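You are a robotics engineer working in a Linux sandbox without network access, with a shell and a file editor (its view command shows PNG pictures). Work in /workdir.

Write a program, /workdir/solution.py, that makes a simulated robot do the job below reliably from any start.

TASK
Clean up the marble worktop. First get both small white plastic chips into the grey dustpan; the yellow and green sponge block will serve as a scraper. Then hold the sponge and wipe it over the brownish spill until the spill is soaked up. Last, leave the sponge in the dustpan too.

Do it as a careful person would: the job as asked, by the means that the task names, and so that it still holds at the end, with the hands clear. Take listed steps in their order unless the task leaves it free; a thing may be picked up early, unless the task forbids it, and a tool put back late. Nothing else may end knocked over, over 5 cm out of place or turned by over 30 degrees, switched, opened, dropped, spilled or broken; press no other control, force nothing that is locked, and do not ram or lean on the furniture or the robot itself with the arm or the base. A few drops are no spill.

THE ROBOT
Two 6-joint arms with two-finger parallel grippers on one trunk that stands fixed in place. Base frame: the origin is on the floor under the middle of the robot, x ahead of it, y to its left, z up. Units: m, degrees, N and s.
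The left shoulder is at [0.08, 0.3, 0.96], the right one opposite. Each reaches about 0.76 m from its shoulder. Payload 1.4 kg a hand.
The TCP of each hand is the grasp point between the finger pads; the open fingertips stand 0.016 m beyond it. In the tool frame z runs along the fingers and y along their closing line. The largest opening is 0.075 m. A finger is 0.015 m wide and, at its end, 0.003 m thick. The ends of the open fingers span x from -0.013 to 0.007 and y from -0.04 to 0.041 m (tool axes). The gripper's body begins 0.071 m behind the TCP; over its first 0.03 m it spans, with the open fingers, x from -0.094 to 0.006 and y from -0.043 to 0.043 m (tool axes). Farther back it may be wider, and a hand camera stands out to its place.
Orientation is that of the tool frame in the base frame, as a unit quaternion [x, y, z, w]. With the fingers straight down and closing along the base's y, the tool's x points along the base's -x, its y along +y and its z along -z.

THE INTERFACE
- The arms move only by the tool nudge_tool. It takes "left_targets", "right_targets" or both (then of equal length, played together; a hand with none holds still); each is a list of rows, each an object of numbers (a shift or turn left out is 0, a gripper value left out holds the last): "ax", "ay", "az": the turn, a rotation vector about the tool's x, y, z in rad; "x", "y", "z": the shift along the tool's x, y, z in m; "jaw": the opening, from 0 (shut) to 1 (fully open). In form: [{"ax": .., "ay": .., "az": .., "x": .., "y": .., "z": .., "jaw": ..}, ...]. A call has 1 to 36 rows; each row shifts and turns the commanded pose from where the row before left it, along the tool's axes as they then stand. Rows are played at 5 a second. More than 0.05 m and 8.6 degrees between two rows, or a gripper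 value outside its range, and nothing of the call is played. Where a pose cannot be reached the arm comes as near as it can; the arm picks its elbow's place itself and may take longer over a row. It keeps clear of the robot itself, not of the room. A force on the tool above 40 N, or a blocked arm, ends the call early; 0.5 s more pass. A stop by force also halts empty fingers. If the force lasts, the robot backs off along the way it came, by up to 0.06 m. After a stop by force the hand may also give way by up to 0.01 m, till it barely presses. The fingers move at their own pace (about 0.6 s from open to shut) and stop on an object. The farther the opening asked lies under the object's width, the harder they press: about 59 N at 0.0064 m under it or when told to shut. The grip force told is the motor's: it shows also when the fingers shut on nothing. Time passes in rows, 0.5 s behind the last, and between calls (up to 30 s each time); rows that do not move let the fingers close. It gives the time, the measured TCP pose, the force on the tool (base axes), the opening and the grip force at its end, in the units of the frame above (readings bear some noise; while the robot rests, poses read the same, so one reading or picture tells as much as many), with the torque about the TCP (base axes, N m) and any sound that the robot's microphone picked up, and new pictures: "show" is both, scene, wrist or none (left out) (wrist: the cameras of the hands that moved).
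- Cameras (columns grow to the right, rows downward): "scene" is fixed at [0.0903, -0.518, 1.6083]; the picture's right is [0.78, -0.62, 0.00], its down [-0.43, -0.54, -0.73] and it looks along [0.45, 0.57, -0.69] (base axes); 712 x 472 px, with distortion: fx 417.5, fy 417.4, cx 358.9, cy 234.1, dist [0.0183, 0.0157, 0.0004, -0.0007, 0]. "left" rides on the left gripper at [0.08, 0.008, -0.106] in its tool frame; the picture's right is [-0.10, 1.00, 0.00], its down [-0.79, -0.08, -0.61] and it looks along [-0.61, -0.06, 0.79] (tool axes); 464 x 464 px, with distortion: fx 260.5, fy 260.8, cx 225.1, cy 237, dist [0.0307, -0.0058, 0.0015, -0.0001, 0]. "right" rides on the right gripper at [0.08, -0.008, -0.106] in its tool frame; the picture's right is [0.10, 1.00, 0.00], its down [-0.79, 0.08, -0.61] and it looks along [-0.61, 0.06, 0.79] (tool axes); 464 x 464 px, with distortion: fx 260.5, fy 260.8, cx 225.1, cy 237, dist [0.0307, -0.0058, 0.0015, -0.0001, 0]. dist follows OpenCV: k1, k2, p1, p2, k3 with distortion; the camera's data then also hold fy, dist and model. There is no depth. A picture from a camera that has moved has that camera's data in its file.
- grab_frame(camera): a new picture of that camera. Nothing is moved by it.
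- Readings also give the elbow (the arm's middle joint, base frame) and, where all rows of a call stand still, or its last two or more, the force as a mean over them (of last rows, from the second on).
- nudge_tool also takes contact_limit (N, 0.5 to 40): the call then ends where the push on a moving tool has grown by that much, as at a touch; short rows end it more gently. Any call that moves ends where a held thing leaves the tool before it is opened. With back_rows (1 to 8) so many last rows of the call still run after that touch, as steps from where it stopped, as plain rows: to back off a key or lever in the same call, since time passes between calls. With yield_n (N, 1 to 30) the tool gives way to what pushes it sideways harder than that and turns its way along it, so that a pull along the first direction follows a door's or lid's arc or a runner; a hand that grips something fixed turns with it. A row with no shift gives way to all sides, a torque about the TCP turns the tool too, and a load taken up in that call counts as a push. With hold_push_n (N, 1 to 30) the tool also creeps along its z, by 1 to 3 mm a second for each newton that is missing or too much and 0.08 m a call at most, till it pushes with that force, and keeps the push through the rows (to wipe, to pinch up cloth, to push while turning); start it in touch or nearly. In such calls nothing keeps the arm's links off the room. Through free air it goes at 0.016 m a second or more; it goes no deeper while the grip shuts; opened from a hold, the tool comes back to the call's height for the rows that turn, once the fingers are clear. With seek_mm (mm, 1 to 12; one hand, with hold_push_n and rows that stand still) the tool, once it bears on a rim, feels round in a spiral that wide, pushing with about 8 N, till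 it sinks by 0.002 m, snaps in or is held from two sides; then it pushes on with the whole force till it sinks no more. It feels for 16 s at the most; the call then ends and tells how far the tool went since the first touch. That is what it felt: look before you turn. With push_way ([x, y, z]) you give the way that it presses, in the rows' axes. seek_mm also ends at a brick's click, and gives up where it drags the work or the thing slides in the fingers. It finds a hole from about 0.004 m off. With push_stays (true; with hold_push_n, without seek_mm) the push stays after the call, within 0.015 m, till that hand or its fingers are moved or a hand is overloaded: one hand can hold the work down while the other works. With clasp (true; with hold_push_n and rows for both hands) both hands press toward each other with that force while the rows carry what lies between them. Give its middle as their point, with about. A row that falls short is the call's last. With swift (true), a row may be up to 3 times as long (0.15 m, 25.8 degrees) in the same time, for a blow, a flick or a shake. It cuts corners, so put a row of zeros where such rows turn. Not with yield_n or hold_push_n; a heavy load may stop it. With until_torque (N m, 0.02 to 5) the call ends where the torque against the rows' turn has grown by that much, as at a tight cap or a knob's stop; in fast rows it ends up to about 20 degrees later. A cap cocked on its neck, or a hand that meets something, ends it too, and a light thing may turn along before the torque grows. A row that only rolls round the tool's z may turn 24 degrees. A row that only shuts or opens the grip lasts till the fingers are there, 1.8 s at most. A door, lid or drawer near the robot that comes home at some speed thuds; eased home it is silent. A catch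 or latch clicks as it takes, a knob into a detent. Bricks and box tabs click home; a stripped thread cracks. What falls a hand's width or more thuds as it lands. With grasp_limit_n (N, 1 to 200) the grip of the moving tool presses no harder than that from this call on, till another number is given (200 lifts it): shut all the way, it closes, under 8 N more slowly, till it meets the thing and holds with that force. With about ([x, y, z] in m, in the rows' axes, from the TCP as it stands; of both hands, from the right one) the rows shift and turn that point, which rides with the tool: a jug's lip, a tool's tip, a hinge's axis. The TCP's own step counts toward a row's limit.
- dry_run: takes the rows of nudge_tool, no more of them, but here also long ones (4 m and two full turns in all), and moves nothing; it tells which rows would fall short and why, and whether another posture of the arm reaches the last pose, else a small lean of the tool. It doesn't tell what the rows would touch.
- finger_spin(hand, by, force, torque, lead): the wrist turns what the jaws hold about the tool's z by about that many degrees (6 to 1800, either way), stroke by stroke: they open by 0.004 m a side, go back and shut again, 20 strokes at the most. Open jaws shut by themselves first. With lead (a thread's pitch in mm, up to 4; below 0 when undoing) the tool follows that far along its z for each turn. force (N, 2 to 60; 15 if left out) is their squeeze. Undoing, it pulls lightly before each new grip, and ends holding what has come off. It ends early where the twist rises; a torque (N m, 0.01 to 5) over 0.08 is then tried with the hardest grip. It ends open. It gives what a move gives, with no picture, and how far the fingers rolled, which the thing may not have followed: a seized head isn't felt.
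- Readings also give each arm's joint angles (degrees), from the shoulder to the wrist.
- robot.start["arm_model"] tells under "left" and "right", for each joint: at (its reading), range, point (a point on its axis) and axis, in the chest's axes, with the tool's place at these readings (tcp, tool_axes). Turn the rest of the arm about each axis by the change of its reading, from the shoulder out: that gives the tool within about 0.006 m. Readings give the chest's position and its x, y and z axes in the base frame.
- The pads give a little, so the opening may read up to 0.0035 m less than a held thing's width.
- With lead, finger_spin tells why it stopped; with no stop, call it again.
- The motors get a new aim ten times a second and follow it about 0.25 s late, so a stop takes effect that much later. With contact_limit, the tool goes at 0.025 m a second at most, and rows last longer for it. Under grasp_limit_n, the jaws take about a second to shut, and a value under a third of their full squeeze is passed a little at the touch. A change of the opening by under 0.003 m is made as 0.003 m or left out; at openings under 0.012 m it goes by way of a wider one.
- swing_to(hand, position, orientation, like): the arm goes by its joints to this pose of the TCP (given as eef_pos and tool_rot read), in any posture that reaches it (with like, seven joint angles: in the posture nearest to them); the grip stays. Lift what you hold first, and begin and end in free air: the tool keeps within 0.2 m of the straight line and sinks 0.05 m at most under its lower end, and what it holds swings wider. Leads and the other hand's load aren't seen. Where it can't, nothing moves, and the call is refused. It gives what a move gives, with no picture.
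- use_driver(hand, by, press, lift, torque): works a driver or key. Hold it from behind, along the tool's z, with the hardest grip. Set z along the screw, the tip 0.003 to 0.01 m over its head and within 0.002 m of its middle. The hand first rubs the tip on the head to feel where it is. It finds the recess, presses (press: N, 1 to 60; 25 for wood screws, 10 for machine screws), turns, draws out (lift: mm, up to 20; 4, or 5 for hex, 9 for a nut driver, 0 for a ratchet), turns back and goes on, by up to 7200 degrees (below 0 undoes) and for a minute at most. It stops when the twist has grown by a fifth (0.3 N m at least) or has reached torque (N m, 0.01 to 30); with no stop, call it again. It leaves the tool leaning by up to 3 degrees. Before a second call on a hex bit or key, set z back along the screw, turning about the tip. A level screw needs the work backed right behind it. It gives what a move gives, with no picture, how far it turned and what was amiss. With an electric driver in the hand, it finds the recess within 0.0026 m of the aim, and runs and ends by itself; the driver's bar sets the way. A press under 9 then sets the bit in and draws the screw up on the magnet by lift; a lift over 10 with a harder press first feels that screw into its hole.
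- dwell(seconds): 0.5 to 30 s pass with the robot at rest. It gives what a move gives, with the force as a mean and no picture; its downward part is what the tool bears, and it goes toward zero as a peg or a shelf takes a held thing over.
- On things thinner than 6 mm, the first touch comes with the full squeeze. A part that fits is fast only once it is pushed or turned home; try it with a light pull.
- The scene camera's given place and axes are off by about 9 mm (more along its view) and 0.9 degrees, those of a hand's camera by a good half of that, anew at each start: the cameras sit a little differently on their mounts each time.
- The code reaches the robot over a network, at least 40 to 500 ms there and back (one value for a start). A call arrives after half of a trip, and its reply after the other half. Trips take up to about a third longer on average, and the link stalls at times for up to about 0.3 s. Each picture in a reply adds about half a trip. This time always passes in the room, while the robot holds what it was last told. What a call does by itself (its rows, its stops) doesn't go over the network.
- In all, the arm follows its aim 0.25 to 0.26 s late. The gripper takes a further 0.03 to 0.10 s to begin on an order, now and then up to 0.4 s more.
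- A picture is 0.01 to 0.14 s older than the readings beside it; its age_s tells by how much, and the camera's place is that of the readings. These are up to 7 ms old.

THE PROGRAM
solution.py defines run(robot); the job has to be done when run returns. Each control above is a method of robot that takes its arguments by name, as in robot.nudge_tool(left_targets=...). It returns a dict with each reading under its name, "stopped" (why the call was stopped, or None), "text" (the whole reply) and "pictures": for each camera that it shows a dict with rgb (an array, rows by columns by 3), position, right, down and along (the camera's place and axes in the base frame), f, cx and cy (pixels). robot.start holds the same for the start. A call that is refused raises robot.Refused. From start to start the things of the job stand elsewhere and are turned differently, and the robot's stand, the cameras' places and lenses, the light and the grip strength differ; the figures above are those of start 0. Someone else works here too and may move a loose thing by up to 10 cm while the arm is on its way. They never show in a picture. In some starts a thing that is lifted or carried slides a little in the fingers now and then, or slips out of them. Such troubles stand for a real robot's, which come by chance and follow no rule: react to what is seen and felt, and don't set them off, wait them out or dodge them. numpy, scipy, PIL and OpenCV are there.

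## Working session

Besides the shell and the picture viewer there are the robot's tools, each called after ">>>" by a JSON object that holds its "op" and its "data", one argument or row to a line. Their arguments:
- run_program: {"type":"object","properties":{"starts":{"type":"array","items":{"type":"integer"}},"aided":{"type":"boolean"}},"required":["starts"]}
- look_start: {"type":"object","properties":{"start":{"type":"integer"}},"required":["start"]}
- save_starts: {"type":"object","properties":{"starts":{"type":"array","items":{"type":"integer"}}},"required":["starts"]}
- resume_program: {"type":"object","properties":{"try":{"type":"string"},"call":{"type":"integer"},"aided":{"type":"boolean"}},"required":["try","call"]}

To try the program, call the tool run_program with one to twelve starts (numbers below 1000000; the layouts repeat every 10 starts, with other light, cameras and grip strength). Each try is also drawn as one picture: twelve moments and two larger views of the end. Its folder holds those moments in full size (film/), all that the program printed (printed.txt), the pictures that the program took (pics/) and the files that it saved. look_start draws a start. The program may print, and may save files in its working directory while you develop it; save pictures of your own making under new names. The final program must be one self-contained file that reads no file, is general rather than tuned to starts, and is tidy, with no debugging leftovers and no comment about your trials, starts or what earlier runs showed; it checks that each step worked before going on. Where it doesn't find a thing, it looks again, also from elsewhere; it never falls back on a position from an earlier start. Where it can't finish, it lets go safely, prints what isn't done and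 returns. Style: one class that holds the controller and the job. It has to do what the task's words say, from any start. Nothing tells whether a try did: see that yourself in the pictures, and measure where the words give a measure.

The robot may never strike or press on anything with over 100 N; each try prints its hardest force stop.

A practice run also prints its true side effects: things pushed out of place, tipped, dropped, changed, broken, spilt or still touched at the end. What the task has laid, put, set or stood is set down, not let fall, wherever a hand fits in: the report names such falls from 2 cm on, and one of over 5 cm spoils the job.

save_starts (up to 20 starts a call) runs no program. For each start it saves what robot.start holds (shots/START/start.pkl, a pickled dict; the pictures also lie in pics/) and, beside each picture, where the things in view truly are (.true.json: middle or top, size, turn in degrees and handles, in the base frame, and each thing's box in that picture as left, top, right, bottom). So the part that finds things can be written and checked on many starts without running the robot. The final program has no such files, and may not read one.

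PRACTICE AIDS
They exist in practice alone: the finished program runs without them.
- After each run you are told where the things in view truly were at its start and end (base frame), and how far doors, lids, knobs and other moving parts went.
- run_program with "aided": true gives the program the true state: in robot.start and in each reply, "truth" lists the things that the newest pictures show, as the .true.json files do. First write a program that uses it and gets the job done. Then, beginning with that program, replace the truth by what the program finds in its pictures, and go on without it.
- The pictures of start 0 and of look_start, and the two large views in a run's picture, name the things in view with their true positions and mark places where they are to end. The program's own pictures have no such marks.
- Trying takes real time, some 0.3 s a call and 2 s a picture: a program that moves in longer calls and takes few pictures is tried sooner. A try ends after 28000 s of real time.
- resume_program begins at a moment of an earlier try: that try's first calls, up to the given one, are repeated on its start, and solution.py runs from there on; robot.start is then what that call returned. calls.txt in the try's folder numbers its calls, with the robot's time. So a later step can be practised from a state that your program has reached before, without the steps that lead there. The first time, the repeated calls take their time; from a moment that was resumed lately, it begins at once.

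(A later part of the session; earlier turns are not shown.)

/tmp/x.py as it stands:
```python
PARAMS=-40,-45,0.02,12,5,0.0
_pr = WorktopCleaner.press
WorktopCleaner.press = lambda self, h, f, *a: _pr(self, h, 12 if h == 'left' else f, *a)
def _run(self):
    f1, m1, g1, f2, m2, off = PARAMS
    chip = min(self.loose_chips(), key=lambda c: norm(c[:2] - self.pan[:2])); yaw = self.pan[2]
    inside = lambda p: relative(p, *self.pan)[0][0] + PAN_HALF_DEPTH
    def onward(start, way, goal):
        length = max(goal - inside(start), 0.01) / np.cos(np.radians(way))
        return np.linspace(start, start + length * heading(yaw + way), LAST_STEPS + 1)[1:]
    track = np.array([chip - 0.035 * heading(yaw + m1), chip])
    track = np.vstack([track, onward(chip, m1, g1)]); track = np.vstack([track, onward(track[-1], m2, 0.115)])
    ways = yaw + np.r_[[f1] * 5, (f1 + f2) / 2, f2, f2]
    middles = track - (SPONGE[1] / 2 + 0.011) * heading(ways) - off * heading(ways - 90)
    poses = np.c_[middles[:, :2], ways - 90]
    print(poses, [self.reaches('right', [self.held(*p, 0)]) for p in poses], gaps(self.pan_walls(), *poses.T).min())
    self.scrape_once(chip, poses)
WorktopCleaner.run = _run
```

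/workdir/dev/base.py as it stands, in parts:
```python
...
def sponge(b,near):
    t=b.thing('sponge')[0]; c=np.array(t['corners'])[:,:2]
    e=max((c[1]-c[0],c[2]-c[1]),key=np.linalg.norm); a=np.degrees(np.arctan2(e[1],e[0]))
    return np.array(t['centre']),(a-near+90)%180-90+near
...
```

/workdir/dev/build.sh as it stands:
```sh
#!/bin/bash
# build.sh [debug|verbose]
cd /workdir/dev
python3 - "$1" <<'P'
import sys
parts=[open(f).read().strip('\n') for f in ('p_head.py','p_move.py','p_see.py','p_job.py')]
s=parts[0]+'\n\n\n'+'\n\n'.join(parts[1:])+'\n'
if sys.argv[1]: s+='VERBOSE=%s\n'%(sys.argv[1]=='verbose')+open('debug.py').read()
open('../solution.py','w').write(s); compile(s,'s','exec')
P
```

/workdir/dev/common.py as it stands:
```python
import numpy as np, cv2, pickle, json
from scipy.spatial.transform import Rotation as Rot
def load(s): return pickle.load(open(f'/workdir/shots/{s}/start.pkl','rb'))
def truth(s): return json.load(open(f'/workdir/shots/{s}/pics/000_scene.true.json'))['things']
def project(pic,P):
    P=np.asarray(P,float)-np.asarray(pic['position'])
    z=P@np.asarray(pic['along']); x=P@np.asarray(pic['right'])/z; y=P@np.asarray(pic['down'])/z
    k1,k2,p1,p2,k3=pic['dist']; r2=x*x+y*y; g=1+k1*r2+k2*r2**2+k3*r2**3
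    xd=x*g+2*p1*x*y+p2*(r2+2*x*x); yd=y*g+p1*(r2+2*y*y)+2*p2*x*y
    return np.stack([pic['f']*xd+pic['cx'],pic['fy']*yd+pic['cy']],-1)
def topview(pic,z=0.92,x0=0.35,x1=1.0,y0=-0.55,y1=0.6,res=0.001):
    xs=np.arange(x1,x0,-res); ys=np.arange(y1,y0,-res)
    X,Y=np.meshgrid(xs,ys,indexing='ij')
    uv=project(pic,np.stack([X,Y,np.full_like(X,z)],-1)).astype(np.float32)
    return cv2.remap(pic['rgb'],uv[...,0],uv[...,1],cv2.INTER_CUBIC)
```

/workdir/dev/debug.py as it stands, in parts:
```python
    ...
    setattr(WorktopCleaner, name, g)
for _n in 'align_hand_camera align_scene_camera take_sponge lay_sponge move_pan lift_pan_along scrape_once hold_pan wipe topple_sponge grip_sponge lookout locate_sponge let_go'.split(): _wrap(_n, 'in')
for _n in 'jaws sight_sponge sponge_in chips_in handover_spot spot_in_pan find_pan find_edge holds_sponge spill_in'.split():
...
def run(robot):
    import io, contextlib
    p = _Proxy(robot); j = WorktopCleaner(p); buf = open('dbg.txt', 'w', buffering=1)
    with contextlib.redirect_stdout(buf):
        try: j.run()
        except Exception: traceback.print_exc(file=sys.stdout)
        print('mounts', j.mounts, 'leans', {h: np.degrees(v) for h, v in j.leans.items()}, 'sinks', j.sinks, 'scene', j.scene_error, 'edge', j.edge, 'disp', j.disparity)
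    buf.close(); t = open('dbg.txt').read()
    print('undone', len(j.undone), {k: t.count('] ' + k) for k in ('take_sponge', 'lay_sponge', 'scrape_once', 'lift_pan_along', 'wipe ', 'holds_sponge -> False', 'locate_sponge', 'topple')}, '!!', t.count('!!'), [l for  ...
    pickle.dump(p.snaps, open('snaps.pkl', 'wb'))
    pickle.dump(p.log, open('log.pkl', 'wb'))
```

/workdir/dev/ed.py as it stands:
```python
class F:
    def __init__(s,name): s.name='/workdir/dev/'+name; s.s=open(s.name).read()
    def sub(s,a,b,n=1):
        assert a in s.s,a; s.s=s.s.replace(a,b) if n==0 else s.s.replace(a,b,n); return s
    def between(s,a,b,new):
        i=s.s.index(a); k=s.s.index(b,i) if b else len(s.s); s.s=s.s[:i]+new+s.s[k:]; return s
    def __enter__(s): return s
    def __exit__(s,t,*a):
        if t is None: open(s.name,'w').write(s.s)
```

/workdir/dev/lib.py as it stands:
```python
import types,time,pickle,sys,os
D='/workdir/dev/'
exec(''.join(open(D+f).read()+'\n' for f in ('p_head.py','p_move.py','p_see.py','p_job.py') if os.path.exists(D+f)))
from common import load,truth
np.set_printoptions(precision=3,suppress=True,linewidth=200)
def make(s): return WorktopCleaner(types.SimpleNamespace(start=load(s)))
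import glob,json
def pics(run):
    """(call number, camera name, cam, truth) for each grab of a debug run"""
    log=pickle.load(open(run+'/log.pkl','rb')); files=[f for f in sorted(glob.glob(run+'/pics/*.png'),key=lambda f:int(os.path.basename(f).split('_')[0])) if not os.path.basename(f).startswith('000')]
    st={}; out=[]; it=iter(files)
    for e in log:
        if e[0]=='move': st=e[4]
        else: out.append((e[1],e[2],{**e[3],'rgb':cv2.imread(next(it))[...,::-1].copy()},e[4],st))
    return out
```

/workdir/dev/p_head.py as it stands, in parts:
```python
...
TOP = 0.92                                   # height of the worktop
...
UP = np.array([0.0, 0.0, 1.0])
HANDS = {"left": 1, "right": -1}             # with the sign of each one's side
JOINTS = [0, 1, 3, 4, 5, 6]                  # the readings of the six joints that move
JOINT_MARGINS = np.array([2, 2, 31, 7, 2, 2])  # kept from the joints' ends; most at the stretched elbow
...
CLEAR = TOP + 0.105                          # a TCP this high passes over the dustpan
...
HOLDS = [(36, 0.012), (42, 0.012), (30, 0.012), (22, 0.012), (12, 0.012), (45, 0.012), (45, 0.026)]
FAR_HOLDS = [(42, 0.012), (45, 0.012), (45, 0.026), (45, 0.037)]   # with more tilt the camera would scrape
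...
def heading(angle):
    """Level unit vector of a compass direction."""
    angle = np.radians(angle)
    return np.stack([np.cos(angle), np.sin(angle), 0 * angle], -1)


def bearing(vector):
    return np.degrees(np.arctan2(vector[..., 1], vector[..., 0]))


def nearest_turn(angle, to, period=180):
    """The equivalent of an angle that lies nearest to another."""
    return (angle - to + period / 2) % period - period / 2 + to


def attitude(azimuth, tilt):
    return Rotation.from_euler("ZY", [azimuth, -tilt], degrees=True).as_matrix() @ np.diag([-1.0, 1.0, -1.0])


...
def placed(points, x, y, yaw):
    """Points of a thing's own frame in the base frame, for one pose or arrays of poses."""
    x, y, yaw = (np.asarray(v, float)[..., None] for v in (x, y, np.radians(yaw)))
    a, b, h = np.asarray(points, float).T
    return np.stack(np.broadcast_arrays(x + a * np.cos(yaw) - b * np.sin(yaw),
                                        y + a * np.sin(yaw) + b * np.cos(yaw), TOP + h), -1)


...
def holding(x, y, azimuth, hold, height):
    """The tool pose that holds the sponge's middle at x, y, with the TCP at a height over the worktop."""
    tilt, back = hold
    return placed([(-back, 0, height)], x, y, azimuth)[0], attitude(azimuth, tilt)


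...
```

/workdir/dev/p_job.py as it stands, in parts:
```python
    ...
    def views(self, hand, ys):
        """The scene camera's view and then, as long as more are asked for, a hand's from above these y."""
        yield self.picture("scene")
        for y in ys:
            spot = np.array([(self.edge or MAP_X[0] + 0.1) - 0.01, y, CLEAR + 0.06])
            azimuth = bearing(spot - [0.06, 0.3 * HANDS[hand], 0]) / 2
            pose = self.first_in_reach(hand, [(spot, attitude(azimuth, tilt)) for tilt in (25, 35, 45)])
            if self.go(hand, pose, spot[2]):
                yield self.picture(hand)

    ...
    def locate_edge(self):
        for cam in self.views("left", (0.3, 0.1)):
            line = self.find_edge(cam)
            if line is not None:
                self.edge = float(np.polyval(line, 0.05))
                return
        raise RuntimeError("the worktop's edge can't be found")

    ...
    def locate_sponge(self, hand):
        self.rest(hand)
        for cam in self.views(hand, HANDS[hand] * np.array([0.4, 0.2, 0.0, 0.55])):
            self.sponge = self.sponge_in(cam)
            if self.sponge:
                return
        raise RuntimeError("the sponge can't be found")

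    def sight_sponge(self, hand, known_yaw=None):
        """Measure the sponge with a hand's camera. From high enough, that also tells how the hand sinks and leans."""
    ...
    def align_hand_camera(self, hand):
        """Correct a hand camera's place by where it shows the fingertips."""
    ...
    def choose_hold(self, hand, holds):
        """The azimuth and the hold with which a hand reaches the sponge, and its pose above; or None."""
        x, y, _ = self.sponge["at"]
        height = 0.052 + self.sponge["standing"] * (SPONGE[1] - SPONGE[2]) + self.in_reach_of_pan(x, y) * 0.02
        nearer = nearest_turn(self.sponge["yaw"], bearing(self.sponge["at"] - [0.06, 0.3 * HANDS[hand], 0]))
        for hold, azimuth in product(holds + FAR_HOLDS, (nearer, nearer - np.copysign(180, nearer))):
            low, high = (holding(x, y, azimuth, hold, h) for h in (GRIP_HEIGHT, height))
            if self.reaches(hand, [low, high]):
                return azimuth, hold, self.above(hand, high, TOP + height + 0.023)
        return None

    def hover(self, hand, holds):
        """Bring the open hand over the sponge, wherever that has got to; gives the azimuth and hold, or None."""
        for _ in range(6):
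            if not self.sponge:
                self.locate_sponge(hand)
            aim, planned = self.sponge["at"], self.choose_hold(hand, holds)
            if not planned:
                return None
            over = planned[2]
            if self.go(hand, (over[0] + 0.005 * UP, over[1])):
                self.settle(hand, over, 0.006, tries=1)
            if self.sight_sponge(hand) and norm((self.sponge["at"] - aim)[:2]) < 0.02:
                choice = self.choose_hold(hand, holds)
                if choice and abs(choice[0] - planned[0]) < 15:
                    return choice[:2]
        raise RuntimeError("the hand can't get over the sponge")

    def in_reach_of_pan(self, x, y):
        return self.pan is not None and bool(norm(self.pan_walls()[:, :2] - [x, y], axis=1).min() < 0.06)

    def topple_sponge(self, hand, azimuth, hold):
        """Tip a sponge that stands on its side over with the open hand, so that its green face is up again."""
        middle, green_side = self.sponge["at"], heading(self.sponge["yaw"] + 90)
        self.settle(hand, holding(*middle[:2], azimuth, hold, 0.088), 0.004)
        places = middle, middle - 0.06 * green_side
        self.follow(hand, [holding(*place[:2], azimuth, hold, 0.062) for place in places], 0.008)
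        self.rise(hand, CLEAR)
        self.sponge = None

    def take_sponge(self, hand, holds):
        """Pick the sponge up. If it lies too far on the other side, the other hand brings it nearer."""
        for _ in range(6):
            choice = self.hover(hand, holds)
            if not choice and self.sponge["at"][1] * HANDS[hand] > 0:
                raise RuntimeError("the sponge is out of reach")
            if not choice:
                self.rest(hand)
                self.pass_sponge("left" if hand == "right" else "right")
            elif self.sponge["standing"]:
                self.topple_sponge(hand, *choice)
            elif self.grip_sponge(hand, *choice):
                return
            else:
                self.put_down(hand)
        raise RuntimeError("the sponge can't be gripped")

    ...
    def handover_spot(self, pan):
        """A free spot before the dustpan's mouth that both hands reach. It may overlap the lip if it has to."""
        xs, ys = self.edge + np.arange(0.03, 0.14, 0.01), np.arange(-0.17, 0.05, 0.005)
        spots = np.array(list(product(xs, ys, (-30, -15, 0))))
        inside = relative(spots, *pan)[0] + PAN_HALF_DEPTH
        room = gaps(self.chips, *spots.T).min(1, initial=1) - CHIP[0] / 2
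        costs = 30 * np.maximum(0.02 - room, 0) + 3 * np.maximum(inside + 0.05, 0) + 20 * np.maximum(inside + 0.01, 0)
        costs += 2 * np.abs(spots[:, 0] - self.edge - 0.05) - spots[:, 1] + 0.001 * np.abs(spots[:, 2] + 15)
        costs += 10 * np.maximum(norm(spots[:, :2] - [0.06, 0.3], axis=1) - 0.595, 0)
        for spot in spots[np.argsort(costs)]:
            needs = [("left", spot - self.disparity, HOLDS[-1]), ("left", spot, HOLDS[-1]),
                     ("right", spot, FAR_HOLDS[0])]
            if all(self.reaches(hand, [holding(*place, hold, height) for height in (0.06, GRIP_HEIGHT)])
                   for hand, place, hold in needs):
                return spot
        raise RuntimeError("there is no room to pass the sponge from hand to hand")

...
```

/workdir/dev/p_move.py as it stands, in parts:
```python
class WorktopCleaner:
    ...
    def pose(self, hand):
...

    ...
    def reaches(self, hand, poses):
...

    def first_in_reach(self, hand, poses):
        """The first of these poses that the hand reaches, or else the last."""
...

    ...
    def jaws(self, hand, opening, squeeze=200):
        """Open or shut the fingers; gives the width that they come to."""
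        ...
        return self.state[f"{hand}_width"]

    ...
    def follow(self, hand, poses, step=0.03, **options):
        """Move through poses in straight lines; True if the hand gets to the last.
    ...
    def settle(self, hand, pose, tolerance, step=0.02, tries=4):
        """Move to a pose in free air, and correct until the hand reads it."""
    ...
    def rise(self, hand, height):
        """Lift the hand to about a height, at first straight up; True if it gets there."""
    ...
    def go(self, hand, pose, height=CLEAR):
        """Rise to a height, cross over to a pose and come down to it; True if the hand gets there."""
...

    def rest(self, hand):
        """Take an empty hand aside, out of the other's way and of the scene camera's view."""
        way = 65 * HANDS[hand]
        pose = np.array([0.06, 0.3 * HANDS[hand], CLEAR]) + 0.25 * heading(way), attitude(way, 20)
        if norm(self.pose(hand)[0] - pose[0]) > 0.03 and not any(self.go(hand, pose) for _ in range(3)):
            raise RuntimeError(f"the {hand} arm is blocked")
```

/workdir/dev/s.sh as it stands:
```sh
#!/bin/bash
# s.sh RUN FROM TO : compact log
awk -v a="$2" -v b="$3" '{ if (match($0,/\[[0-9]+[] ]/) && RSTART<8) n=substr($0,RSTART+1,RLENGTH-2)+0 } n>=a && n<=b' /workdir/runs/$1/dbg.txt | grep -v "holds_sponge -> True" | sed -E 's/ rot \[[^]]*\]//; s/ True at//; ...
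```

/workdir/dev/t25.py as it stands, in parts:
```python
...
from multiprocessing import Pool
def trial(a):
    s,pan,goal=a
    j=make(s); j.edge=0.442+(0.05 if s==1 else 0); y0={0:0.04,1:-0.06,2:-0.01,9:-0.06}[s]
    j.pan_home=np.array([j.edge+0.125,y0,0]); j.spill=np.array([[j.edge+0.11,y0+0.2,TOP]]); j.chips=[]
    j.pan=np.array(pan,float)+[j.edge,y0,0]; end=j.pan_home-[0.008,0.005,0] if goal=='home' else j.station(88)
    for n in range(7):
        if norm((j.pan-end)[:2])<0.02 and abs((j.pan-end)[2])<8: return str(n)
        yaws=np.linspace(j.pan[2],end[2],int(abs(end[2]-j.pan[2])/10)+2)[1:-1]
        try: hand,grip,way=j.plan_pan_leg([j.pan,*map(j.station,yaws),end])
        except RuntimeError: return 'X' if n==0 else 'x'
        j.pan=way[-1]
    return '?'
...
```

```bash
cd /workdir/dev; cat rs.sh; cat tt.sh; ./s.sh 020_start36 0 80 | head -60
```

```text
#!/bin/bash
# rs.sh RUN CALL BODYFILE [verbose] : build a program that resumes at a snapshot
cd /workdir/dev; ./build.sh ${4:-debug}
python3 - "$1" "$2" "$3" <<'P'
import sys,pickle,base64
run,n,body=sys.argv[1],int(sys.argv[2]),sys.argv[3]
snap=pickle.load(open(f'/workdir/runs/{run}/snaps.pkl','rb'))[n]
from common import load
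st=load(int(run.split('start')[1])%60)
keep={'arm_model':st['arm_model'],'scene':{k:v for k,v in st['pictures']['scene'].items() if k!='rgb'}}
s=open('../solution.py').read()
s+=f'''
import base64
_S=pickle.loads(base64.b64decode({base64.b64encode(snap)!r})); _K=pickle.loads(base64.b64decode({base64.b64encode(pickle.dumps(keep))!r}))
_init=WorktopCleaner.__init__
def _i(self,robot):
    robot.start=dict(robot.start); robot.start['arm_model']=_K['arm_model']; robot.start['pictures']={{'scene':_K['scene']}}
    _init(self,robot); self.__dict__.update(_S); robot.n={n}
WorktopCleaner.__init__=_i
'''+open(body).read()
open('../solution.py','w').write(s)
P
#!/bin/bash
cd /workdir/dev; (echo "PARAMS=$3"; cat x_turn.tpl) > /tmp/x.py; ./rs.sh $1 $2 /tmp/x.py verbose
[1] l [0.308 0.298 0.997] err [1. -0. -3.] F [-0.8, -0.5, -2.2] w 0.075
[2] l [0.307 0.297 1.027] err [-2. -0. 2.] F [-3.0, 0.7, -3.3] w 0.075
[3] l [0.168 0.527 1.027] err [2. 0. 2.] F [1.7, 1.2, 1.8] w 0.075
[4] r [0.307 -0.301 0.997] err [1. -1. -3.] F [1.7, -0.2, 0.3] w 0.075
[5] r [0.304 -0.301 1.027] err [-3. -0. 2.] F [-1.7, 0.8, -1.3] w 0.075
[6] r [0.167 -0.526 1.028] err [1. 1. 3.] F [3.1, -2.3, 3.5] w 0.075
 T corner [0.658, -0.285, 0.928] -128.0 0 [0.92, 0.936]
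 T dustpa [0.628, -0.01, 0.952] -180.0 0 [0.92, 0.984] C=[0.567 -0.01 0.952]
 T corner [0.463, -0.243, 0.928] -43.0 0 [0.92, 0.936]
 T sponge [0.576, 0.402, 0.936] 0.952
[7] find_edge -> [0.005 0.455] 
[7 10s] align_hand_camera left
 [8] l [0.435 0.301 1.026] err [0. 1. 1.] F [0.8, 1.4, -0.8] w 0.075
 [9] jaws -> 0.0149 
 [11] jaws -> 0.075 
[13] l [0.166 0.527 1.024] err [1. 1. -1.] F [1.6, 3.1, 4.4] w 0.075
[13 18s] align_hand_camera right
 [14] r [0.434 -0.299 1.024] err [-1. 1. -1.] F [-9.2, -0.5, -5.2] w 0.075
 [15] jaws -> 0.0149 
 [17] jaws -> 0.075 
[19] r [0.165 -0.526 1.028] err [-0. 0. 3.] F [2.2, 0.1, 0.4] w 0.075
[19 26s] align_scene_camera left
 [20] sponge_in -> {at=[0.587 0.417 0.92], yaw=131.3, lean=[0. 0.], standing=False, whole=True, misfit=0.003267, doubt=0.003075} 
 [21] sponge_in -> {at=[0.587 0.417 0.92], yaw=131, lean=[0. 0.], standing=False, whole=True, misfit=0.003016, doubt=0.002838} 
[22] find_pan -> [0.58 0.002 -0.5] 
[23] chips_in -> ([0.667 -0.273 0.92], [0.475 -0.229 0.92]) 
[25] spill_in -> <(766, 3)> 
[25 26s] lay_sponge left 0.5253 0.45 10
 [25 26s] take_sponge left ((36, 0.012), (42, 0.012), (30, 0.012), (22, 0.012))
Stopped: the sponge is out of reach.
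Not done: scrape the chips into the dustpan and put it back; wipe up the spill; leave the sponge in the dustpan.
mounts {'left': array([-0.001, -0.004, -0.003]), 'right': array([-0.007, 0.004, -0.003])} leans {'left': array([0., 0., 0.]), 'right': array([0., 0., 
```

```bash
cd /workdir/dev; python3 - <<'E'
from ed import F
with F('p_head.py') as f:
    f.sub('''JOINTS = [0, 1''','''SHOULDERS = {hand: np.array([0.06, 0.3 * side, TOP]) for hand, side in HANDS.items()}   # seen from above
JOINTS = [0, 1''')
with F('p_move.py') as f:
    f.sub('''pose = np.array([0.06, 0.3 * HANDS[hand], CLEAR]) + 0.25 * heading(way), attitude(way, 20)''','''pose = SHOULDERS[hand] + (CLEAR - TOP) * UP + 0.25 * heading(way), attitude(way, 20)''')
with F('p_job.py') as f:
    f.sub('spot - [0.06, 0.3 * HANDS[hand], 0]','spot - SHOULDERS[hand]')
    f.sub('self.sponge["at"] - [0.06, 0.3 * HANDS[hand], 0]','self.sponge["at"] - SHOULDERS[hand]')
    f.sub('spots[:, :2] - [0.06, 0.3]','spots[:, :2] - SHOULDERS["left"][:2]',0)
    f.between('    def hover(','    def in_reach_of_pan','''    def hover(self, hand, holds):
        """Bring the open hand over the sponge, wherever that has got to; gives the azimuth and the hold.

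        Gives None if the sponge is out of reach on the other hand's side.
        """
        for _ in range(8):
            if not self.sponge:
                self.locate_sponge(hand)
            aim, planned = self.sponge["at"], self.choose_hold(hand, holds)
            if not planned and aim[1] * HANDS[hand] < 0:
                return None
            if not planned:
                self.turn_sponge(hand)
                continue
            over = planned[2]
            if self.go(hand, (over[0] + 0.005 * UP, over[1])):
                self.settle(hand, over, 0.006, tries=1)
            if self.sight_sponge(hand) and norm((self.sponge["at"] - aim)[:2]) < 0.02:
                choice = self.choose_hold(hand, holds)
                if choice and abs(choice[0] - planned[0]) < 15:
                    return choice[:2]
        raise RuntimeError("the hand can't get over the sponge")

    def turn_sponge(self, hand):
        """Look closely at a sponge that seems out of reach. If it is, swing one of its ends round with the fingertips.

        Near the worktop's edge the far end is pushed away; elsewhere the near end is pulled in.
        """
        way = bearing(self.sponge["at"] - SHOULDERS[hand])
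        views = [holding(*self.sponge["at"][:2], way, hold, 0.08) for hold in FAR_HOLDS]
        self.go(hand, self.first_in_reach(hand, views))
        if not self.sight_sponge(hand) or self.choose_hold(hand, FAR_HOLDS):
            return
        middle, yaw = self.sponge["at"], nearest_turn(self.sponge["yaw"], way)
        sense, end = np.sign(yaw - way), 1 if middle[0] < self.edge + 0.1 else -1
        pivot = middle - 0.04 * end * heading(yaw)
        arc = placed([(0.062 * end, 0.056 * end * sense, 0.027)], *pivot[:2], yaw - sense * np.linspace(0, 60, 6))[:, 0]
        rotation = self.first_in_reach(hand, [(arc[0], attitude(way, tilt)) for tilt in (30, 38, 45)])[1]
        if not self.reaches(hand, [(place, rotation) for place in arc]):
            raise RuntimeError("the sponge is out of reach")
        self.jaws(hand, 0.1)
        if self.go(hand, (arc[0] + 0.03 * UP, rotation), TOP + 0.07) and self.settle(hand, (arc[0], rotation), 0.004):
            self.follow(hand, [(place, rotation) for place in arc[1:]], 0.008)
        self.rise(hand, TOP + 0.08)
        self.jaws(hand, 1.0)
        self.sight_sponge(hand)

''')
    f.sub('''            if not choice and self.sponge["at"][1] * HANDS[hand] > 0:
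                raise RuntimeError("the sponge is out of reach")
''','')
with F('debug.py') as f:
    f.sub('topple_sponge grip','topple_sponge turn_sponge grip')
    f.sub("'locate_sponge', 'topple')","'locate_sponge', 'topple', 'turn_sponge')")
E
./build.sh debug; cat >> ../solution.py <<'E'
_ch=WorktopCleaner.choose_hold
def _work(self):
    for hand in HANDS:
        self.follow(hand, [(np.r_[self.pose(hand)[0][:2], TOP + 0.08], attitude(0, 16))], 0.045)
        self.rest(hand)
    self.locate_edge()
    self.align_hand_camera('left'); self.rest('left')
    self.locate_sponge('left')
    for i in range(3):
        WorktopCleaner.choose_hold=lambda *a: None
        self.turn_sponge('left')
        self.rest('left'); self.locate_sponge('left')
        WorktopCleaner.choose_hold=_ch
        print('choice',self.choose_hold('left',HOLDS))
    self.take_sponge('left',HOLDS)
WorktopCleaner.work=_work
E
```

```text
(no output)
```

>>> {"op": "run_program", "data": {
  "starts": [36,3],
  "aided": true
}}

```text
start 36: the program ran to its end; ended at 106 s after 75 calls; force stops 0; side effects: none; picture: runs/028_start36/film.png
truly, at the start (base frame, m): corner block middle [0.658, -0.285, 0.928], turned -128.0 degrees; dustpan middle [0.628, -0.01, 0.952], turned -180.0 degrees; corner block middle [0.463, -0.243, 0.928], turned -43.0 degrees; sponge middle [0.576, 0.402, 0.936]; work glove middle [0.746, 0.373, 0.929]
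truly, at the end (base frame, m): corner block middle [0.658, -0.285, 0.928], turned -128.0 degrees; dustpan middle [0.628, -0.01, 0.952], turned -180.0 degrees; corner block middle [0.463, -0.243, 0.928], turned -43.0 degrees; sponge middle [0.539, 0.316, 0.936]
truly, parts that move: worktop drill direction switch slides from -4 (shut) to 4 (open) mm: 4 at the start, 4 to 4 on the way, 4 at the end; worktop drill trigger slides from 0 (shut) to 7 (open) mm: -0 at the start, -0 to -0 on the way, -0 at the end
undone 3 {'take_sponge': 1, 'lay_sponge': 0, 'scrape_once': 0, 'lift_pan_along': 0, 'wipe ': 0, 'holds_sponge -> False': 0, 'locate_sponge': 4, 'topple': 0, 'turn_sponge': 3} !! 0 ['Not done: scrape the chips into the dustpan and put it back; wipe up the spill; leave the sponge in the dustpan.']

start 3: the program ran to its end; ended at 110 s after 76 calls; force stops 0; side effects: none; picture: runs/028_start3/film.png
truly, at the start (base frame, m): corner block middle [0.553, -0.315, 0.928], turned 73.0 degrees; dustpan middle [0.628, -0.01, 0.952], turned -180.0 degrees; corner block middle [0.624, -0.283, 0.928], turned 111.0 degrees; sponge middle [0.502, 0.409, 0.936]; work glove middle [0.746, 0.373, 0.929]
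truly, at the end (base frame, m): corner block middle [0.553, -0.315, 0.928], turned 73.0 degrees; dustpan middle [0.628, -0.01, 0.952], turned -180.0 degrees; corner block middle [0.624, -0.283, 0.928], turned 111.0 degrees; sponge middle [0.538, 0.446, 0.936]
truly, parts that move: worktop drill direction switch slides from -4 (shut) to 4 (open) mm: 4 at the start, 4 to 4 on the way, 4 at the end; worktop drill trigger slides from 0 (shut) to 7 (open) mm: -0 at the start, -0 to -0 on the way, -0 at the end
undone 3 {'take_sponge': 1, 'lay_sponge': 0, 'scrape_once': 0, 'lift_pan_along': 0, 'wipe ': 0, 'holds_sponge -> False': 0, 'locate_sponge': 4, 'topple': 0, 'turn_sponge': 3} !! 0 ['Not done: scrape the chips into the dustpan and put it back; wipe up the spill; leave the sponge in the dustpan.']
```

```bash
cd /workdir/dev; ./s.sh 028_start36 13 80 | grep -v jaws | sed -E 's/lean=.*//' | head -70; echo; ./s.sh 028_start3 13 80 | grep -E "sight|turn_|choice|T sp"| sed -E 's/lean=.*//'
```

```text
[13] l [0.167 0.527 1.025] err [1. 0. -0.] F [1.7, 2.7, 1.7] w 0.075
[13 18s] locate_sponge left
 [14] sponge_in -> {at=[0.587 0.417 0.92], yaw=131.1, 
[14 18s] turn_sponge left
 [15] l [0.573 0.419 1.03] err [-2. 5. 5.] F [5.5, 1.8, 3.2] w 0.075
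 [16] l [0.576 0.415 0.999] err [1. 1. -1.] F [6.9, 1.9, 3.2] w 0.075
 [17] sight_sponge -> {at=[0.578 0.405 0.92], yaw=134.5, 
 [19] l [0.604 0.458 0.997] err [1. -2. 7.] F [-12.7, -4.8, -5.3] w 0.0086
 [20] l [0.6 0.458 0.967] err [-2. -1. -10.] F [-5.0, -2.3, -1.9] w 0.0086
 [21] l [0.605 0.458 0.943] err [2. -1. -4.] F [13.6, 4.2, 3.6] w 0.0086
 [22] l [0.533 0.42 0.949] err [1. 5. 2.] F [4.7, 1.4, 1.5] w 0.0086
 [23] l [0.532 0.42 0.996] err [-1. 0. -4.] F [-2.6, -0.6, -3.9] w 0.0086
 T sponge [0.553, 0.377, 0.936] 0.952
 [25] sight_sponge -> {at=[0.557 0.38 0.92], yaw=17.51, 
[26] l [0.531 0.419 1.033] err [-1. -0. 8.] F [-9.0, -2.3, -6.3] w 0.075
[27] l [0.167 0.523 1.026] err [1. -4. 1.] F [0.8, 2.7, 2.9] w 0.075
[27 39s] locate_sponge left
 [28] sponge_in -> {at=[0.564 0.392 0.92], yaw=195.7, 
choice (np.float64(15.66361027068807), (36, 0.012), (array([0.552, 0.388, 0.995]), array([[-0.779, -0.27 , 0.566],
 [-0.218, 0.963, 0.159],
 [-0.588, 0. , -0.809]])))
[28 39s] turn_sponge left
 [29] l [0.546 0.395 1.023] err [-6. 6. -2.] F [-6.3, -1.5, -3.3] w 0.075
 [30] l [0.556 0.388 1.] err [4. -2. 0.] F [7.0, 2.4, 2.5] w 0.075
 [31] sight_sponge -> {at=[0.555 0.378 0.92], yaw=17.45, 
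 [33] l [0.56 0.436 0.996] err [1. -1. 6.] F [-12.2, -4.1, -6.4] w 0.008
 [34] l [0.559 0.437 0.97] err [-0. -0. -7.] F [2.7, 0.3, 1.8] w 0.008
 [35] l [0.56 0.438 0.941] err [1. -0. -6.] F [8.9, 2.4, 2.4] w 0.008
 [36] l [0.559 0.439 0.949] err [-0. 1. 2.] F [7.3, 1.1, 1.6] w 0.008
 [37] l [0.601 0.368 0.958] err [1. 3. 11.] F [-10.1, -0.2, -3.6] w 0.008
 [38] l [0.588 0.365 0.988] err [2. -1. -12.] F [8.8, 1.9, 2.4] w 0.008
 [39] l [0.585 0.365 0.997] err [-1. -1. -3.] F [-2.5, -0.1, -4.9] w 0.008
 T sponge [0.556, 0.349, 0.936] 0.952
 [41] sight_sponge -> {at=[0.559 0.35 0.919], yaw=146.5, 
[42] l [0.57 0.364 1.03] err [0. 0. 5.] F [-8.0, -1.1, -4.6] w 0.075
[43] l [0.164 0.525 1.028] err [-2. -1. 3.] F [3.2, 3.0, 3.6] w 0.075
[43 62s] locate_sponge left
 [44] sponge_in -> {at=[0.567 0.363 0.92], yaw=142.9, 
choice (np.float64(-37.10603617561364), (36, 0.012), (array([0.557, 0.37 , 0.995]), array([[-0.645, 0.603, 0.469],
 [0.488, 0.798, -0.355],
 [-0.588, 0. , -0.809]])))
[44 62s] turn_sponge left
 [45] l [0.552 0.362 1.025] err [-3. 1. -0.] F [-9.0, -1.7, -4.4] w 0.075
 [46] l [0.557 0.362 1.004] err [3. 1. 4.] F [5.2, 1.2, 3.6] w 0.075
 [47] sight_sponge -> {at=[0.558 0.35 0.92], yaw=-34.12, 
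 [49] l [0.573 0.408 0.994] err [1. -2. 4.] F [-12.1, -2.5, -7.0] w 0.0073
 [50] l [0.571 0.409 0.978] err [-1. -0. 1.] F [8.4, 1.5, 4.9] w 0.0073
 [51] l [0.573 0.408 0.939] err [1. -1. -8.] F [11.4, 2.7, 1.7] w 0.0073
 [52] l [0.571 0.409 0.944] err [-1. -0. -3.] F [10.8, 2.0, 2.4] w 0.0073
 [53] l [0.512 0.355 0.948] err [0. 4. 1.] F [4.7, 1.4, 0.7] w 0.0073
 [54] l [0.512 0.354 1.003] err [0. -1. 3.] F [-2.7, -1.0, -2.8] w 0.0073
 T sponge [0.54, 0.317, 0.936] 0.952
 [56] sight_sponge -> {at=[0.545 0.319 0.92], yaw=25.2, 
[57] l [0.511 0.354 1.031] err [-1. -0. 6.] F [-5.2, -0.5, -2.1] w 0.0748
[58] l [0.168 0.529 1.026] err [2. 2. 1.] F [1.4, 2.6, 3.7] w 0.0748
[58 84s] locate_sponge left
 [59] sponge_in -> {at=[0.55 0.331 0.92], yaw=23.73, 
choice (np.float64(23.728263096500648), (36, 0.012), (array([0.539, 0.326, 0.995]), array([[-0.741, -0.402, 0.538],
 [-0.326, 0.915, 0.237],
 [-0.588, -0. , -0.809]])))
[59 84s] take_sponge left ((36, 0.012), (42, 0.012), (30, 0.012), (22, 0.012))
 [60] l [0.534 0.327 1.025] err [-5. 0. -0.] F [-6.4, 0.2, -3.8] w 0.0748
 [61] l [0.543 0.327 1.001] err [4. 1. 1.] F [3.4, 0.7, 1.5] w 0.0748
 [62] l [0.539 0.328 0.988] err [-0. 1. -7.] F [3.9, -0.3, 0.3] w 0.0748
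 [63] sight_sponge -> {at=[0.543 0.318 0.92], yaw=25.14, 
 [63 90s] grip_sponge left 25.14 (36, 0.012)
 [64] l [0.533 0.313 0.972] err [1. 1. 1.] F [4.4, 0.3, 1.7] w 0.0748
 [65] sight_sponge -> {at=[0.542 0.317 0.92], yaw=25.09, 
 [66] l [0.534 0.312 0.948] err [2. -0. 4.] F [3.7, 0.7, 1.9] w 0.0748
 [67] l [0.531 0.312 0.942] err [-1. -0. -2.] F [4.7, 0.5, 0.5] w 0.0748

[14 19s] turn_sponge left
 [17] sight_sponge -> {at=[0.505 0.41 0.92], yaw=128.6, 
 T sponge [0.525, 0.437, 0.936] 0.952
 [25] sight_sponge -> {at=[0.528 0.439 0.92], yaw=29.86, 
choice (np.float64(32.48450902336533), (36, 0.012), (array([0.514, 0.421, 0.995]), array([[-0.682, -0.537, 0.496],
[28 40s] turn_sponge left
 [31] sight_sponge -> {at=[0.527 0.436 0.92], yaw=29.68, 
 T sponge [0.532, 0.41, 0.936] 0.952
 [42] sight_sponge -> {at=[0.532 0.41 0.921], yaw=155.8, 
choice (np.float64(-27.676093389574426), (36, 0.012), (array([0.52 , 0.405, 0.995]), array([[-0.716, 0.464, 0.521],
[46 65s] turn_sponge left
 [49] sight_sponge -> {at=[0.534 0.41 0.92], yaw=155.6, 
 T sponge [0.539, 0.446, 0.936] 0.952
 [57] sight_sponge -> {at=[0.542 0.448 0.921], yaw=40.82, 
choice (np.float64(44.066580631135835), (36, 0.012), (array([0.53 , 0.427, 0.995]), array([[-0.581, -0.695, 0.422],
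 [64] sight_sponge -> {at=[0.539 0.446 0.92], yaw=40.37, 
 [67] sight_sponge -> {at=[0.539 0.447 0.92], yaw=40.13, 
 T sponge [0.537, 0.446, 0.961] 0.981
```

```bash
cd /workdir/dev; sed -i 's/np.linspace(0, 60, 6)/np.linspace(0, 55, 6)/' p_job.py; ./build.sh debug; 
sed -e 's/^def trial(a):/lib.PAN_GRIPS[:]=[(h,g) for g in ((0.13, 36), (0.115, 38), (0.13, 43), (0.11, 44), (0.095, 45), (0.08, 45), (0.13,22), (0.13,8), (0.065,45)) for h in HANDS]\ndef trial(a):/' -e 's/Pool(8)/Pool(2)/' t25.py > t27.py; (python3 t25.py > /tmp/t25.txt; python3 t27.py > /tmp/t27.txt) >/dev/null 2>&1 &
```

```text
(no output)
```

>>> {"op": "run_program", "data": {
  "starts": [36,49,40,42,43,44,45,46,47,48,61,69],
  "aided": true
}}

```text
start 36: the program ran to its end; ended at 522 s after 347 calls; force stops 0; side effects: none; picture: runs/029_start36/film.png
truly, at the start (base frame, m): corner block middle [0.658, -0.285, 0.928], turned -128.0 degrees; dustpan middle [0.628, -0.01, 0.952], turned -180.0 degrees; corner block middle [0.463, -0.243, 0.928], turned -43.0 degrees; sponge middle [0.576, 0.402, 0.936]; work glove middle [0.746, 0.373, 0.929]
truly, at the end (base frame, m): corner block middle [0.585, 0.008, 0.932], turned 113.0 degrees; dustpan middle [0.621, -0.015, 0.952], turned 177.0 degrees; corner block middle [0.572, -0.008, 0.932], turned -73.0 degrees; sponge middle [0.533, -0.054, 0.941]
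truly, parts that move: worktop drill direction switch slides from -4 (shut) to 4 (open) mm: 4 at the start, 4 to 4 on the way, 4 at the end; worktop drill trigger slides from 0 (shut) to 7 (open) mm: -0 at the start, -0 to -0 on the way, -0 at the end; top near drawer runner slides from 0 (shut) to 400 (open) mm: 0 at the start, 0 to 0 on the way, 0 at the end
undone 0 {'take_sponge': 5, 'lay_sponge': 5, 'scrape_once': 2, 'lift_pan_along': 4, 'wipe ': 2, 'holds_sponge -> False': 0, 'locate_sponge': 1, 'topple': 0, 'turn_sponge': 1} !! 7 []

start 49: the program ran to its end; ended at 532 s after 300 calls; force stops 0; side effects: none; picture: runs/029_start49/film.png
truly, at the start (base frame, m): corner block middle [0.597, -0.217, 0.928], turned -141.0 degrees; dustpan middle [0.628, -0.06, 0.952], turned -180.0 degrees; corner block middle [0.63, -0.27, 0.928], turned -66.0 degrees; sponge middle [0.526, 0.254, 0.936]; work glove middle [0.746, 0.323, 0.929]
truly, at the end (base frame, m): corner block middle [0.569, -0.077, 0.932], turned 110.0 degrees; dustpan middle [0.627, -0.07, 0.952], turned -180.0 degrees; corner block middle [0.475, -0.014, 0.932], turned 58.0 degrees; sponge middle [0.559, -0.014, 0.94]
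truly, parts that move: worktop drill direction switch slides from -4 (shut) to 4 (open) mm: 4 at the start, 4 to 4 on the way, 4 at the end; worktop drill trigger slides from 0 (shut) to 7 (open) mm: -0 at the start, -0 to -0 on the way, -0 at the end
undone 0 {'take_sponge': 5, 'lay_sponge': 5, 'scrape_once': 1, 'lift_pan_along': 4, 'wipe ': 2, 'holds_sponge -> False': 0, 'locate_sponge': 1, 'topple': 0, 'turn_sponge': 0} !! 5 []

start 40: the program ran to its end; ended at 543 s after 321 calls; force stops 0; side effects: none; picture: runs/029_start40/film.png
truly, at the start (base frame, m): corner block middle [0.648, -0.13, 0.928], turned 149.0 degrees; dustpan middle [0.628, 0.04, 0.952], turned -180.0 degrees; corner block middle [0.648, -0.298, 0.928], turned 171.0 degrees; sponge middle [0.528, 0.438, 0.936]; top near drawer runner middle [0.705, -0.356, 0.818], slid to 0.0 (shut 0.0, open 0.4)
truly, at the end (base frame, m): corner block middle [0.57, 0.081, 0.932], turned 96.0 degrees; dustpan middle [0.632, 0.031, 0.952], turned -179.0 degrees; corner block middle [0.587, 0.065, 0.932], turned 96.0 degrees; sponge middle [0.561, 0.005, 0.94]
truly, parts that move: top near drawer runner slides from 0 (shut) to 400 (open) mm: 0 at the start, 0 to 0 on the way, 0 at the end; worktop drill trigger slides from 0 (shut) to 7 (open) mm: -0 at the start, -0 to -0 on the way, -0 at the end; worktop drill direction switch slides from -4 (shut) to 4 (open) mm: 4 at the start, 4 to 4 on the way, 4 at the end
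undone 0 {'take_sponge': 5, 'lay_sponge': 5, 'scrape_once': 2, 'lift_pan_along': 4, 'wipe ': 2, 'holds_sponge -> False': 0, 'locate_sponge': 1, 'topple': 0, 'turn_sponge': 0} !! 4 []

start 42: the program ran to its end; ended at 506 s after 330 calls; force stops 0; side effects: none; picture: runs/029_start42/film.png
truly, at the start (base frame, m): corner block middle [0.584, -0.17, 0.928], turned 69.0 degrees; dustpan middle [0.628, -0.01, 0.952], turned -180.0 degrees; corner block middle [0.619, -0.295, 0.928], turned -41.0 degrees; sponge middle [0.587, 0.327, 0.936]; work glove middle [0.746, 0.373, 0.929]
truly, at the end (base frame, m): corner block middle [0.573, 0.007, 0.932], turned -81.0 degrees; dustpan middle [0.619, -0.015, 0.952], turned 178.0 degrees; corner block middle [0.557, -0.005, 0.932], turned -86.0 degrees; sponge middle [0.527, -0.063, 0.942]
truly, parts that move: worktop drill direction switch slides from -4 (shut) to 4 (open) mm: 4 at the start, 4 to 4 on the way, 4 at the end; worktop drill trigger slides from 0 (shut) to 7 (open) mm: -0 at the start, -0 to -0 on the way, -0 at the end
undone 0 {'take_sponge': 5, 'lay_sponge': 5, 'scrape_once': 2, 'lift_pan_along': 4, 'wipe ': 2, 'holds_sponge -> False': 0, 'locate_sponge': 1, 'topple': 0, 'turn_sponge': 0} !! 3 []

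start 43: the program ran to its end; ended at 581 s after 354 calls; force stops 0; side effects: none; picture: runs/029_start43/film.png
truly, at the start (base frame, m): corner block middle [0.553, -0.315, 0.928], turned 73.0 degrees; dustpan middle [0.628, -0.01, 0.952], turned -180.0 degrees; corner block middle [0.624, -0.283, 0.928], turned 111.0 degrees; sponge middle [0.502, 0.409, 0.936]; work glove middle [0.746, 0.373, 0.929]
truly, at the end (base frame, m): corner block middle [0.627, 0.021, 0.931], turned 97.0 degrees; dustpan middle [0.635, -0.016, 0.952], turned -177.0 degrees; corner block middle [0.585, -0.008, 0.932], turned 113.0 degrees; sponge middle [0.55, -0.065, 0.942]
truly, parts that move: worktop drill trigger slides from 0 (shut) to 7 (open) mm: -0 at the start, -0 to -0 on the way, -0 at the end; worktop drill direction switch slides from -4 (shut) to 4 (open) mm: 4 at the start, 4 to 4 on the way, 4 at the end
undone 0 {'take_sponge': 5, 'lay_sponge': 5, 'scrape_once': 3, 'lift_pan_along': 4, 'wipe ': 2, 'holds_sponge -> False': 0, 'locate_sponge': 1, 'topple': 0, 'turn_sponge': 0} !! 5 []

start 44: the program ran to its end; ended at 498 s after 328 calls; force stops 0; side effects: none; picture: runs/029_start44/film.png
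truly, at the start (base frame, m): corner block middle [0.48, -0.227, 0.928], turned -73.0 degrees; dustpan middle [0.628, -0.01, 0.952], turned -180.0 degrees; corner block middle [0.595, -0.157, 0.928], turned 168.0 degrees; sponge middle [0.565, 0.408, 0.936]; work glove middle [0.746, 0.373, 0.929]
truly, at the end (base frame, m): corner block middle [0.566, -0.012, 0.932], turned 95.0 degrees; dustpan middle [0.623, -0.012, 0.952], turned 179.0 degrees; corner block middle [0.554, 0.029, 0.932], turned 123.0 degrees; sponge middle [0.537, -0.056, 0.941]
truly, parts that move: worktop drill direction switch slides from -4 (shut) to 4 (open) mm: 4 at the start, 4 to 4 on the way, 4 at the end; worktop drill trigger slides from 0 (shut) to 7 (open) mm: -0 at the start, -0 to -0 on the way, -0 at the end; top near drawer runner slides from 0 (shut) to 400 (open) mm: 0 at the start, 0 to 0 on the way, 0 at the end
undone 0 {'take_sponge': 5, 'lay_sponge': 5, 'scrape_once': 2, 'lift_pan_along': 4, 'wipe ': 2, 'holds_sponge -> False': 0, 'locate_sponge': 1, 'topple': 0, 'turn_sponge': 0} !! 2 []

start 45: the program ran to its end; ended at 536 s after 322 calls; force stops 0; side effects: none; picture: runs/029_start45/film.png
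truly, at the start (base frame, m): corner block middle [0.661, -0.21, 0.928], turned -22.0 degrees; dustpan middle [0.628, -0.01, 0.952], turned -180.0 degrees; corner block middle [0.644, -0.325, 0.928], turned -76.0 degrees; sponge middle [0.496, 0.407, 0.936]
truly, at the end (base frame, m): corner block middle [0.567, 0.027, 0.932], turned -44.0 degrees; dustpan middle [0.626, -0.011, 0.952], turned -178.0 degrees; corner block middle [0.589, -0.007, 0.932], turned -65.0 degrees; sponge middle [0.53, -0.052, 0.942]
truly, parts that move: worktop drill trigger slides from 0 (shut) to 7 (open) mm: -0 at the start, -0 to -0 on the way, -0 at the end; worktop drill direction switch slides from -4 (shut) to 4 (open) mm: 4 at the start, 4 to 4 on the way, 4 at the end
undone 0 {'take_sponge': 5, 'lay_sponge': 5, 'scrape_once': 2, 'lift_pan_along': 4, 'wipe ': 2, 'holds_sponge -> False': 0, 'locate_sponge': 1, 'topple': 0, 'turn_sponge': 0} !! 4 []

start 46: the program ran to its end; ended at 561 s after 341 calls; force stops 0; side effects: none; picture: runs/029_start46/film.png
truly, at the start (base frame, m): corner block middle [0.658, -0.285, 0.928], turned -128.0 degrees; dustpan middle [0.628, -0.01, 0.952], turned -180.0 degrees; corner block middle [0.463, -0.243, 0.928], turned -43.0 degrees; sponge middle [0.576, 0.402, 0.936]; work glove middle [0.746, 0.373, 0.929]
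truly, at the end (base frame, m): corner block middle [0.583, 0.003, 0.932], turned 105.0 degrees; dustpan middle [0.623, -0.016, 0.952], turned 178.0 degrees; corner block middle [0.568, -0.004, 0.932], turned -77.0 degrees; sponge middle [0.537, -0.049, 0.941]
truly, parts that move: worktop drill direction switch slides from -4 (shut) to 4 (open) mm: 4 at the start, 4 to 4 on the way, 4 at the end; worktop drill trigger slides from 0 (shut) to 7 (open) mm: -0 at the start, -0 to -0 on the way, -0 at the end; top near drawer runner slides from 0 (shut) to 400 (open) mm: 0 at the start, 0 to 0 on the way, 0 at the end
undone 0 {'take_sponge': 5, 'lay_sponge': 5, 'scrape_once': 2, 'lift_pan_along': 4, 'wipe ': 2, 'holds_sponge -> False': 0, 'locate_sponge': 1, 'topple': 0, 'turn_sponge': 0} !! 6 []

start 47: the program ran to its end; ended at 501 s after 340 calls; force stops 0; side effects: none; picture: runs/029_start47/film.png
truly, at the start (base frame, m): corner block middle [0.47, -0.252, 0.928], turned -84.0 degrees; dustpan middle [0.628, -0.01, 0.952], turned -180.0 degrees; corner block middle [0.532, -0.324, 0.928], turned -94.0 degrees; sponge middle [0.561, 0.324, 0.936]; work glove middle [0.746, 0.373, 0.929]
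truly, at the end (base frame, m): corner block middle [0.573, -0.027, 0.932], turned -83.0 degrees; dustpan middle [0.63, -0.03, 0.952], turned 180.0 degrees; corner block middle [0.582, 0.001, 0.932], turned -54.0 degrees; sponge middle [0.534, -0.089, 0.942]
truly, parts that move: worktop drill direction switch slides from -4 (shut) to 4 (open) mm: 4 at the start, 4 to 4 on the way, 4 at the end; worktop drill trigger slides from 0 (shut) to 7 (open) mm: -0 at the start, -0 to -0 on the way, -0 at the end; top near drawer runner slides from 0 (shut) to 400 (open) mm: 0 at the start, 0 to 0 on the way, 0 at the end
undone 0 {'take_sponge': 5, 'lay_sponge': 5, 'scrape_once': 2, 'lift_pan_along': 4, 'wipe ': 2, 'holds_sponge -> False': 0, 'locate_sponge': 1, 'topple': 0, 'turn_sponge': 0} !! 2 []

start 48: the program ran to its end; ended at 524 s after 324 calls; force stops 0; side effects: none; picture: runs/029_start48/film.png
truly, at the start (base frame, m): corner block middle [0.52, -0.132, 0.928], turned 75.0 degrees; dustpan middle [0.628, 0.04, 0.952], turned -180.0 degrees; corner block middle [0.544, -0.175, 0.928], turned 11.0 degrees; sponge middle [0.496, 0.41, 0.936]; top near drawer runner middle [0.705, -0.356, 0.818], slid to 0.0 (shut 0.0, open 0.4)
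truly, at the end (base frame, m): corner block middle [0.574, 0.088, 0.932], turned 27.0 degrees; dustpan middle [0.615, 0.035, 0.952], turned 178.0 degrees; corner block middle [0.583, 0.063, 0.932], turned -103.0 degrees; sponge middle [0.56, 0.0, 0.94]
truly, parts that move: top near drawer runner slides from 0 (shut) to 400 (open) mm: 0 at the start, 0 to 0 on the way, 0 at the end; worktop drill trigger slides from 0 (shut) to 7 (open) mm: -0 at the start, -0 to -0 on the way, -0 at the end; worktop drill direction switch slides from -4 (shut) to 4 (open) mm: 4 at the start, 4 to 4 on the way, 4 at the end
undone 0 {'take_sponge': 5, 'lay_sponge': 5, 'scrape_once': 2, 'lift_pan_along': 4, 'wipe ': 2, 'holds_sponge -> False': 0, 'locate_sponge': 1, 'topple': 0, 'turn_sponge': 0} !! 2 []

start 61: the program ran to its end; ended at 513 s after 335 calls; force stops 0; side effects: none; picture: runs/029_start61/film.png
truly, at the start (base frame, m): corner block middle [0.636, -0.285, 0.928], turned 59.0 degrees; dustpan middle [0.678, -0.06, 0.952], turned -180.0 degrees; corner block middle [0.546, -0.377, 0.928], turned 39.0 degrees; sponge middle [0.571, 0.269, 0.936]; work glove middle [0.796, 0.323, 0.929]; work glove middle [0.83, -0.23, 0.929]
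truly, at the end (base frame, m): corner block middle [0.614, -0.052, 0.932], turned -74.0 degrees; dustpan middle [0.676, -0.068, 0.952], turned -180.0 degrees; corner block middle [0.615, -0.088, 0.932], turned -66.0 degrees; sponge middle [0.609, 0.004, 0.94]
truly, parts that move: worktop drill direction switch slides from -4 (shut) to 4 (open) mm: 4 at the start, 4 to 4 on the way, 4 at the end; worktop drill trigger slides from 0 (shut) to 7 (open) mm: -0 at the start, -0 to -0 on the way, -0 at the end; top near drawer runner slides from 0 (shut) to 400 (open) mm: 0 at the start, 0 to 0 on the way, 0 at the end
undone 0 {'take_sponge': 5, 'lay_sponge': 5, 'scrape_once': 2, 'lift_pan_along': 4, 'wipe ': 2, 'holds_sponge -> False': 0, 'locate_sponge': 1, 'topple': 0, 'turn_sponge': 0} !! 2 []

start 69: the program ran to its end; ended at 571 s after 319 calls; force stops 0; side effects: none; picture: runs/029_start69/film.png
truly, at the start (base frame, m): corner block middle [0.597, -0.217, 0.928], turned -141.0 degrees; dustpan middle [0.628, -0.06, 0.952], turned -180.0 degrees; corner block middle [0.63, -0.27, 0.928], turned -66.0 degrees; sponge middle [0.526, 0.254, 0.936]; work glove middle [0.746, 0.323, 0.929]
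truly, at the end (base frame, m): corner block middle [0.567, -0.09, 0.932], turned 98.0 degrees; dustpan middle [0.625, -0.07, 0.952], turned 179.0 degrees; corner block middle [0.556, 0.01, 0.932], turned 64.0 degrees; sponge middle [0.549, -0.039, 0.947]
truly, parts that move: worktop drill direction switch slides from -4 (shut) to 4 (open) mm: 4 at the start, 4 to 4 on the way, 4 at the end; worktop drill trigger slides from 0 (shut) to 7 (open) mm: -0 at the start, -0 to -0 on the way, -0 at the end
undone 0 {'take_sponge': 5, 'lay_sponge': 5, 'scrape_once': 2, 'lift_pan_along': 4, 'wipe ': 2, 'holds_sponge -> False': 0, 'locate_sponge': 1, 'topple': 0, 'turn_sponge': 0} !! 2 []
```

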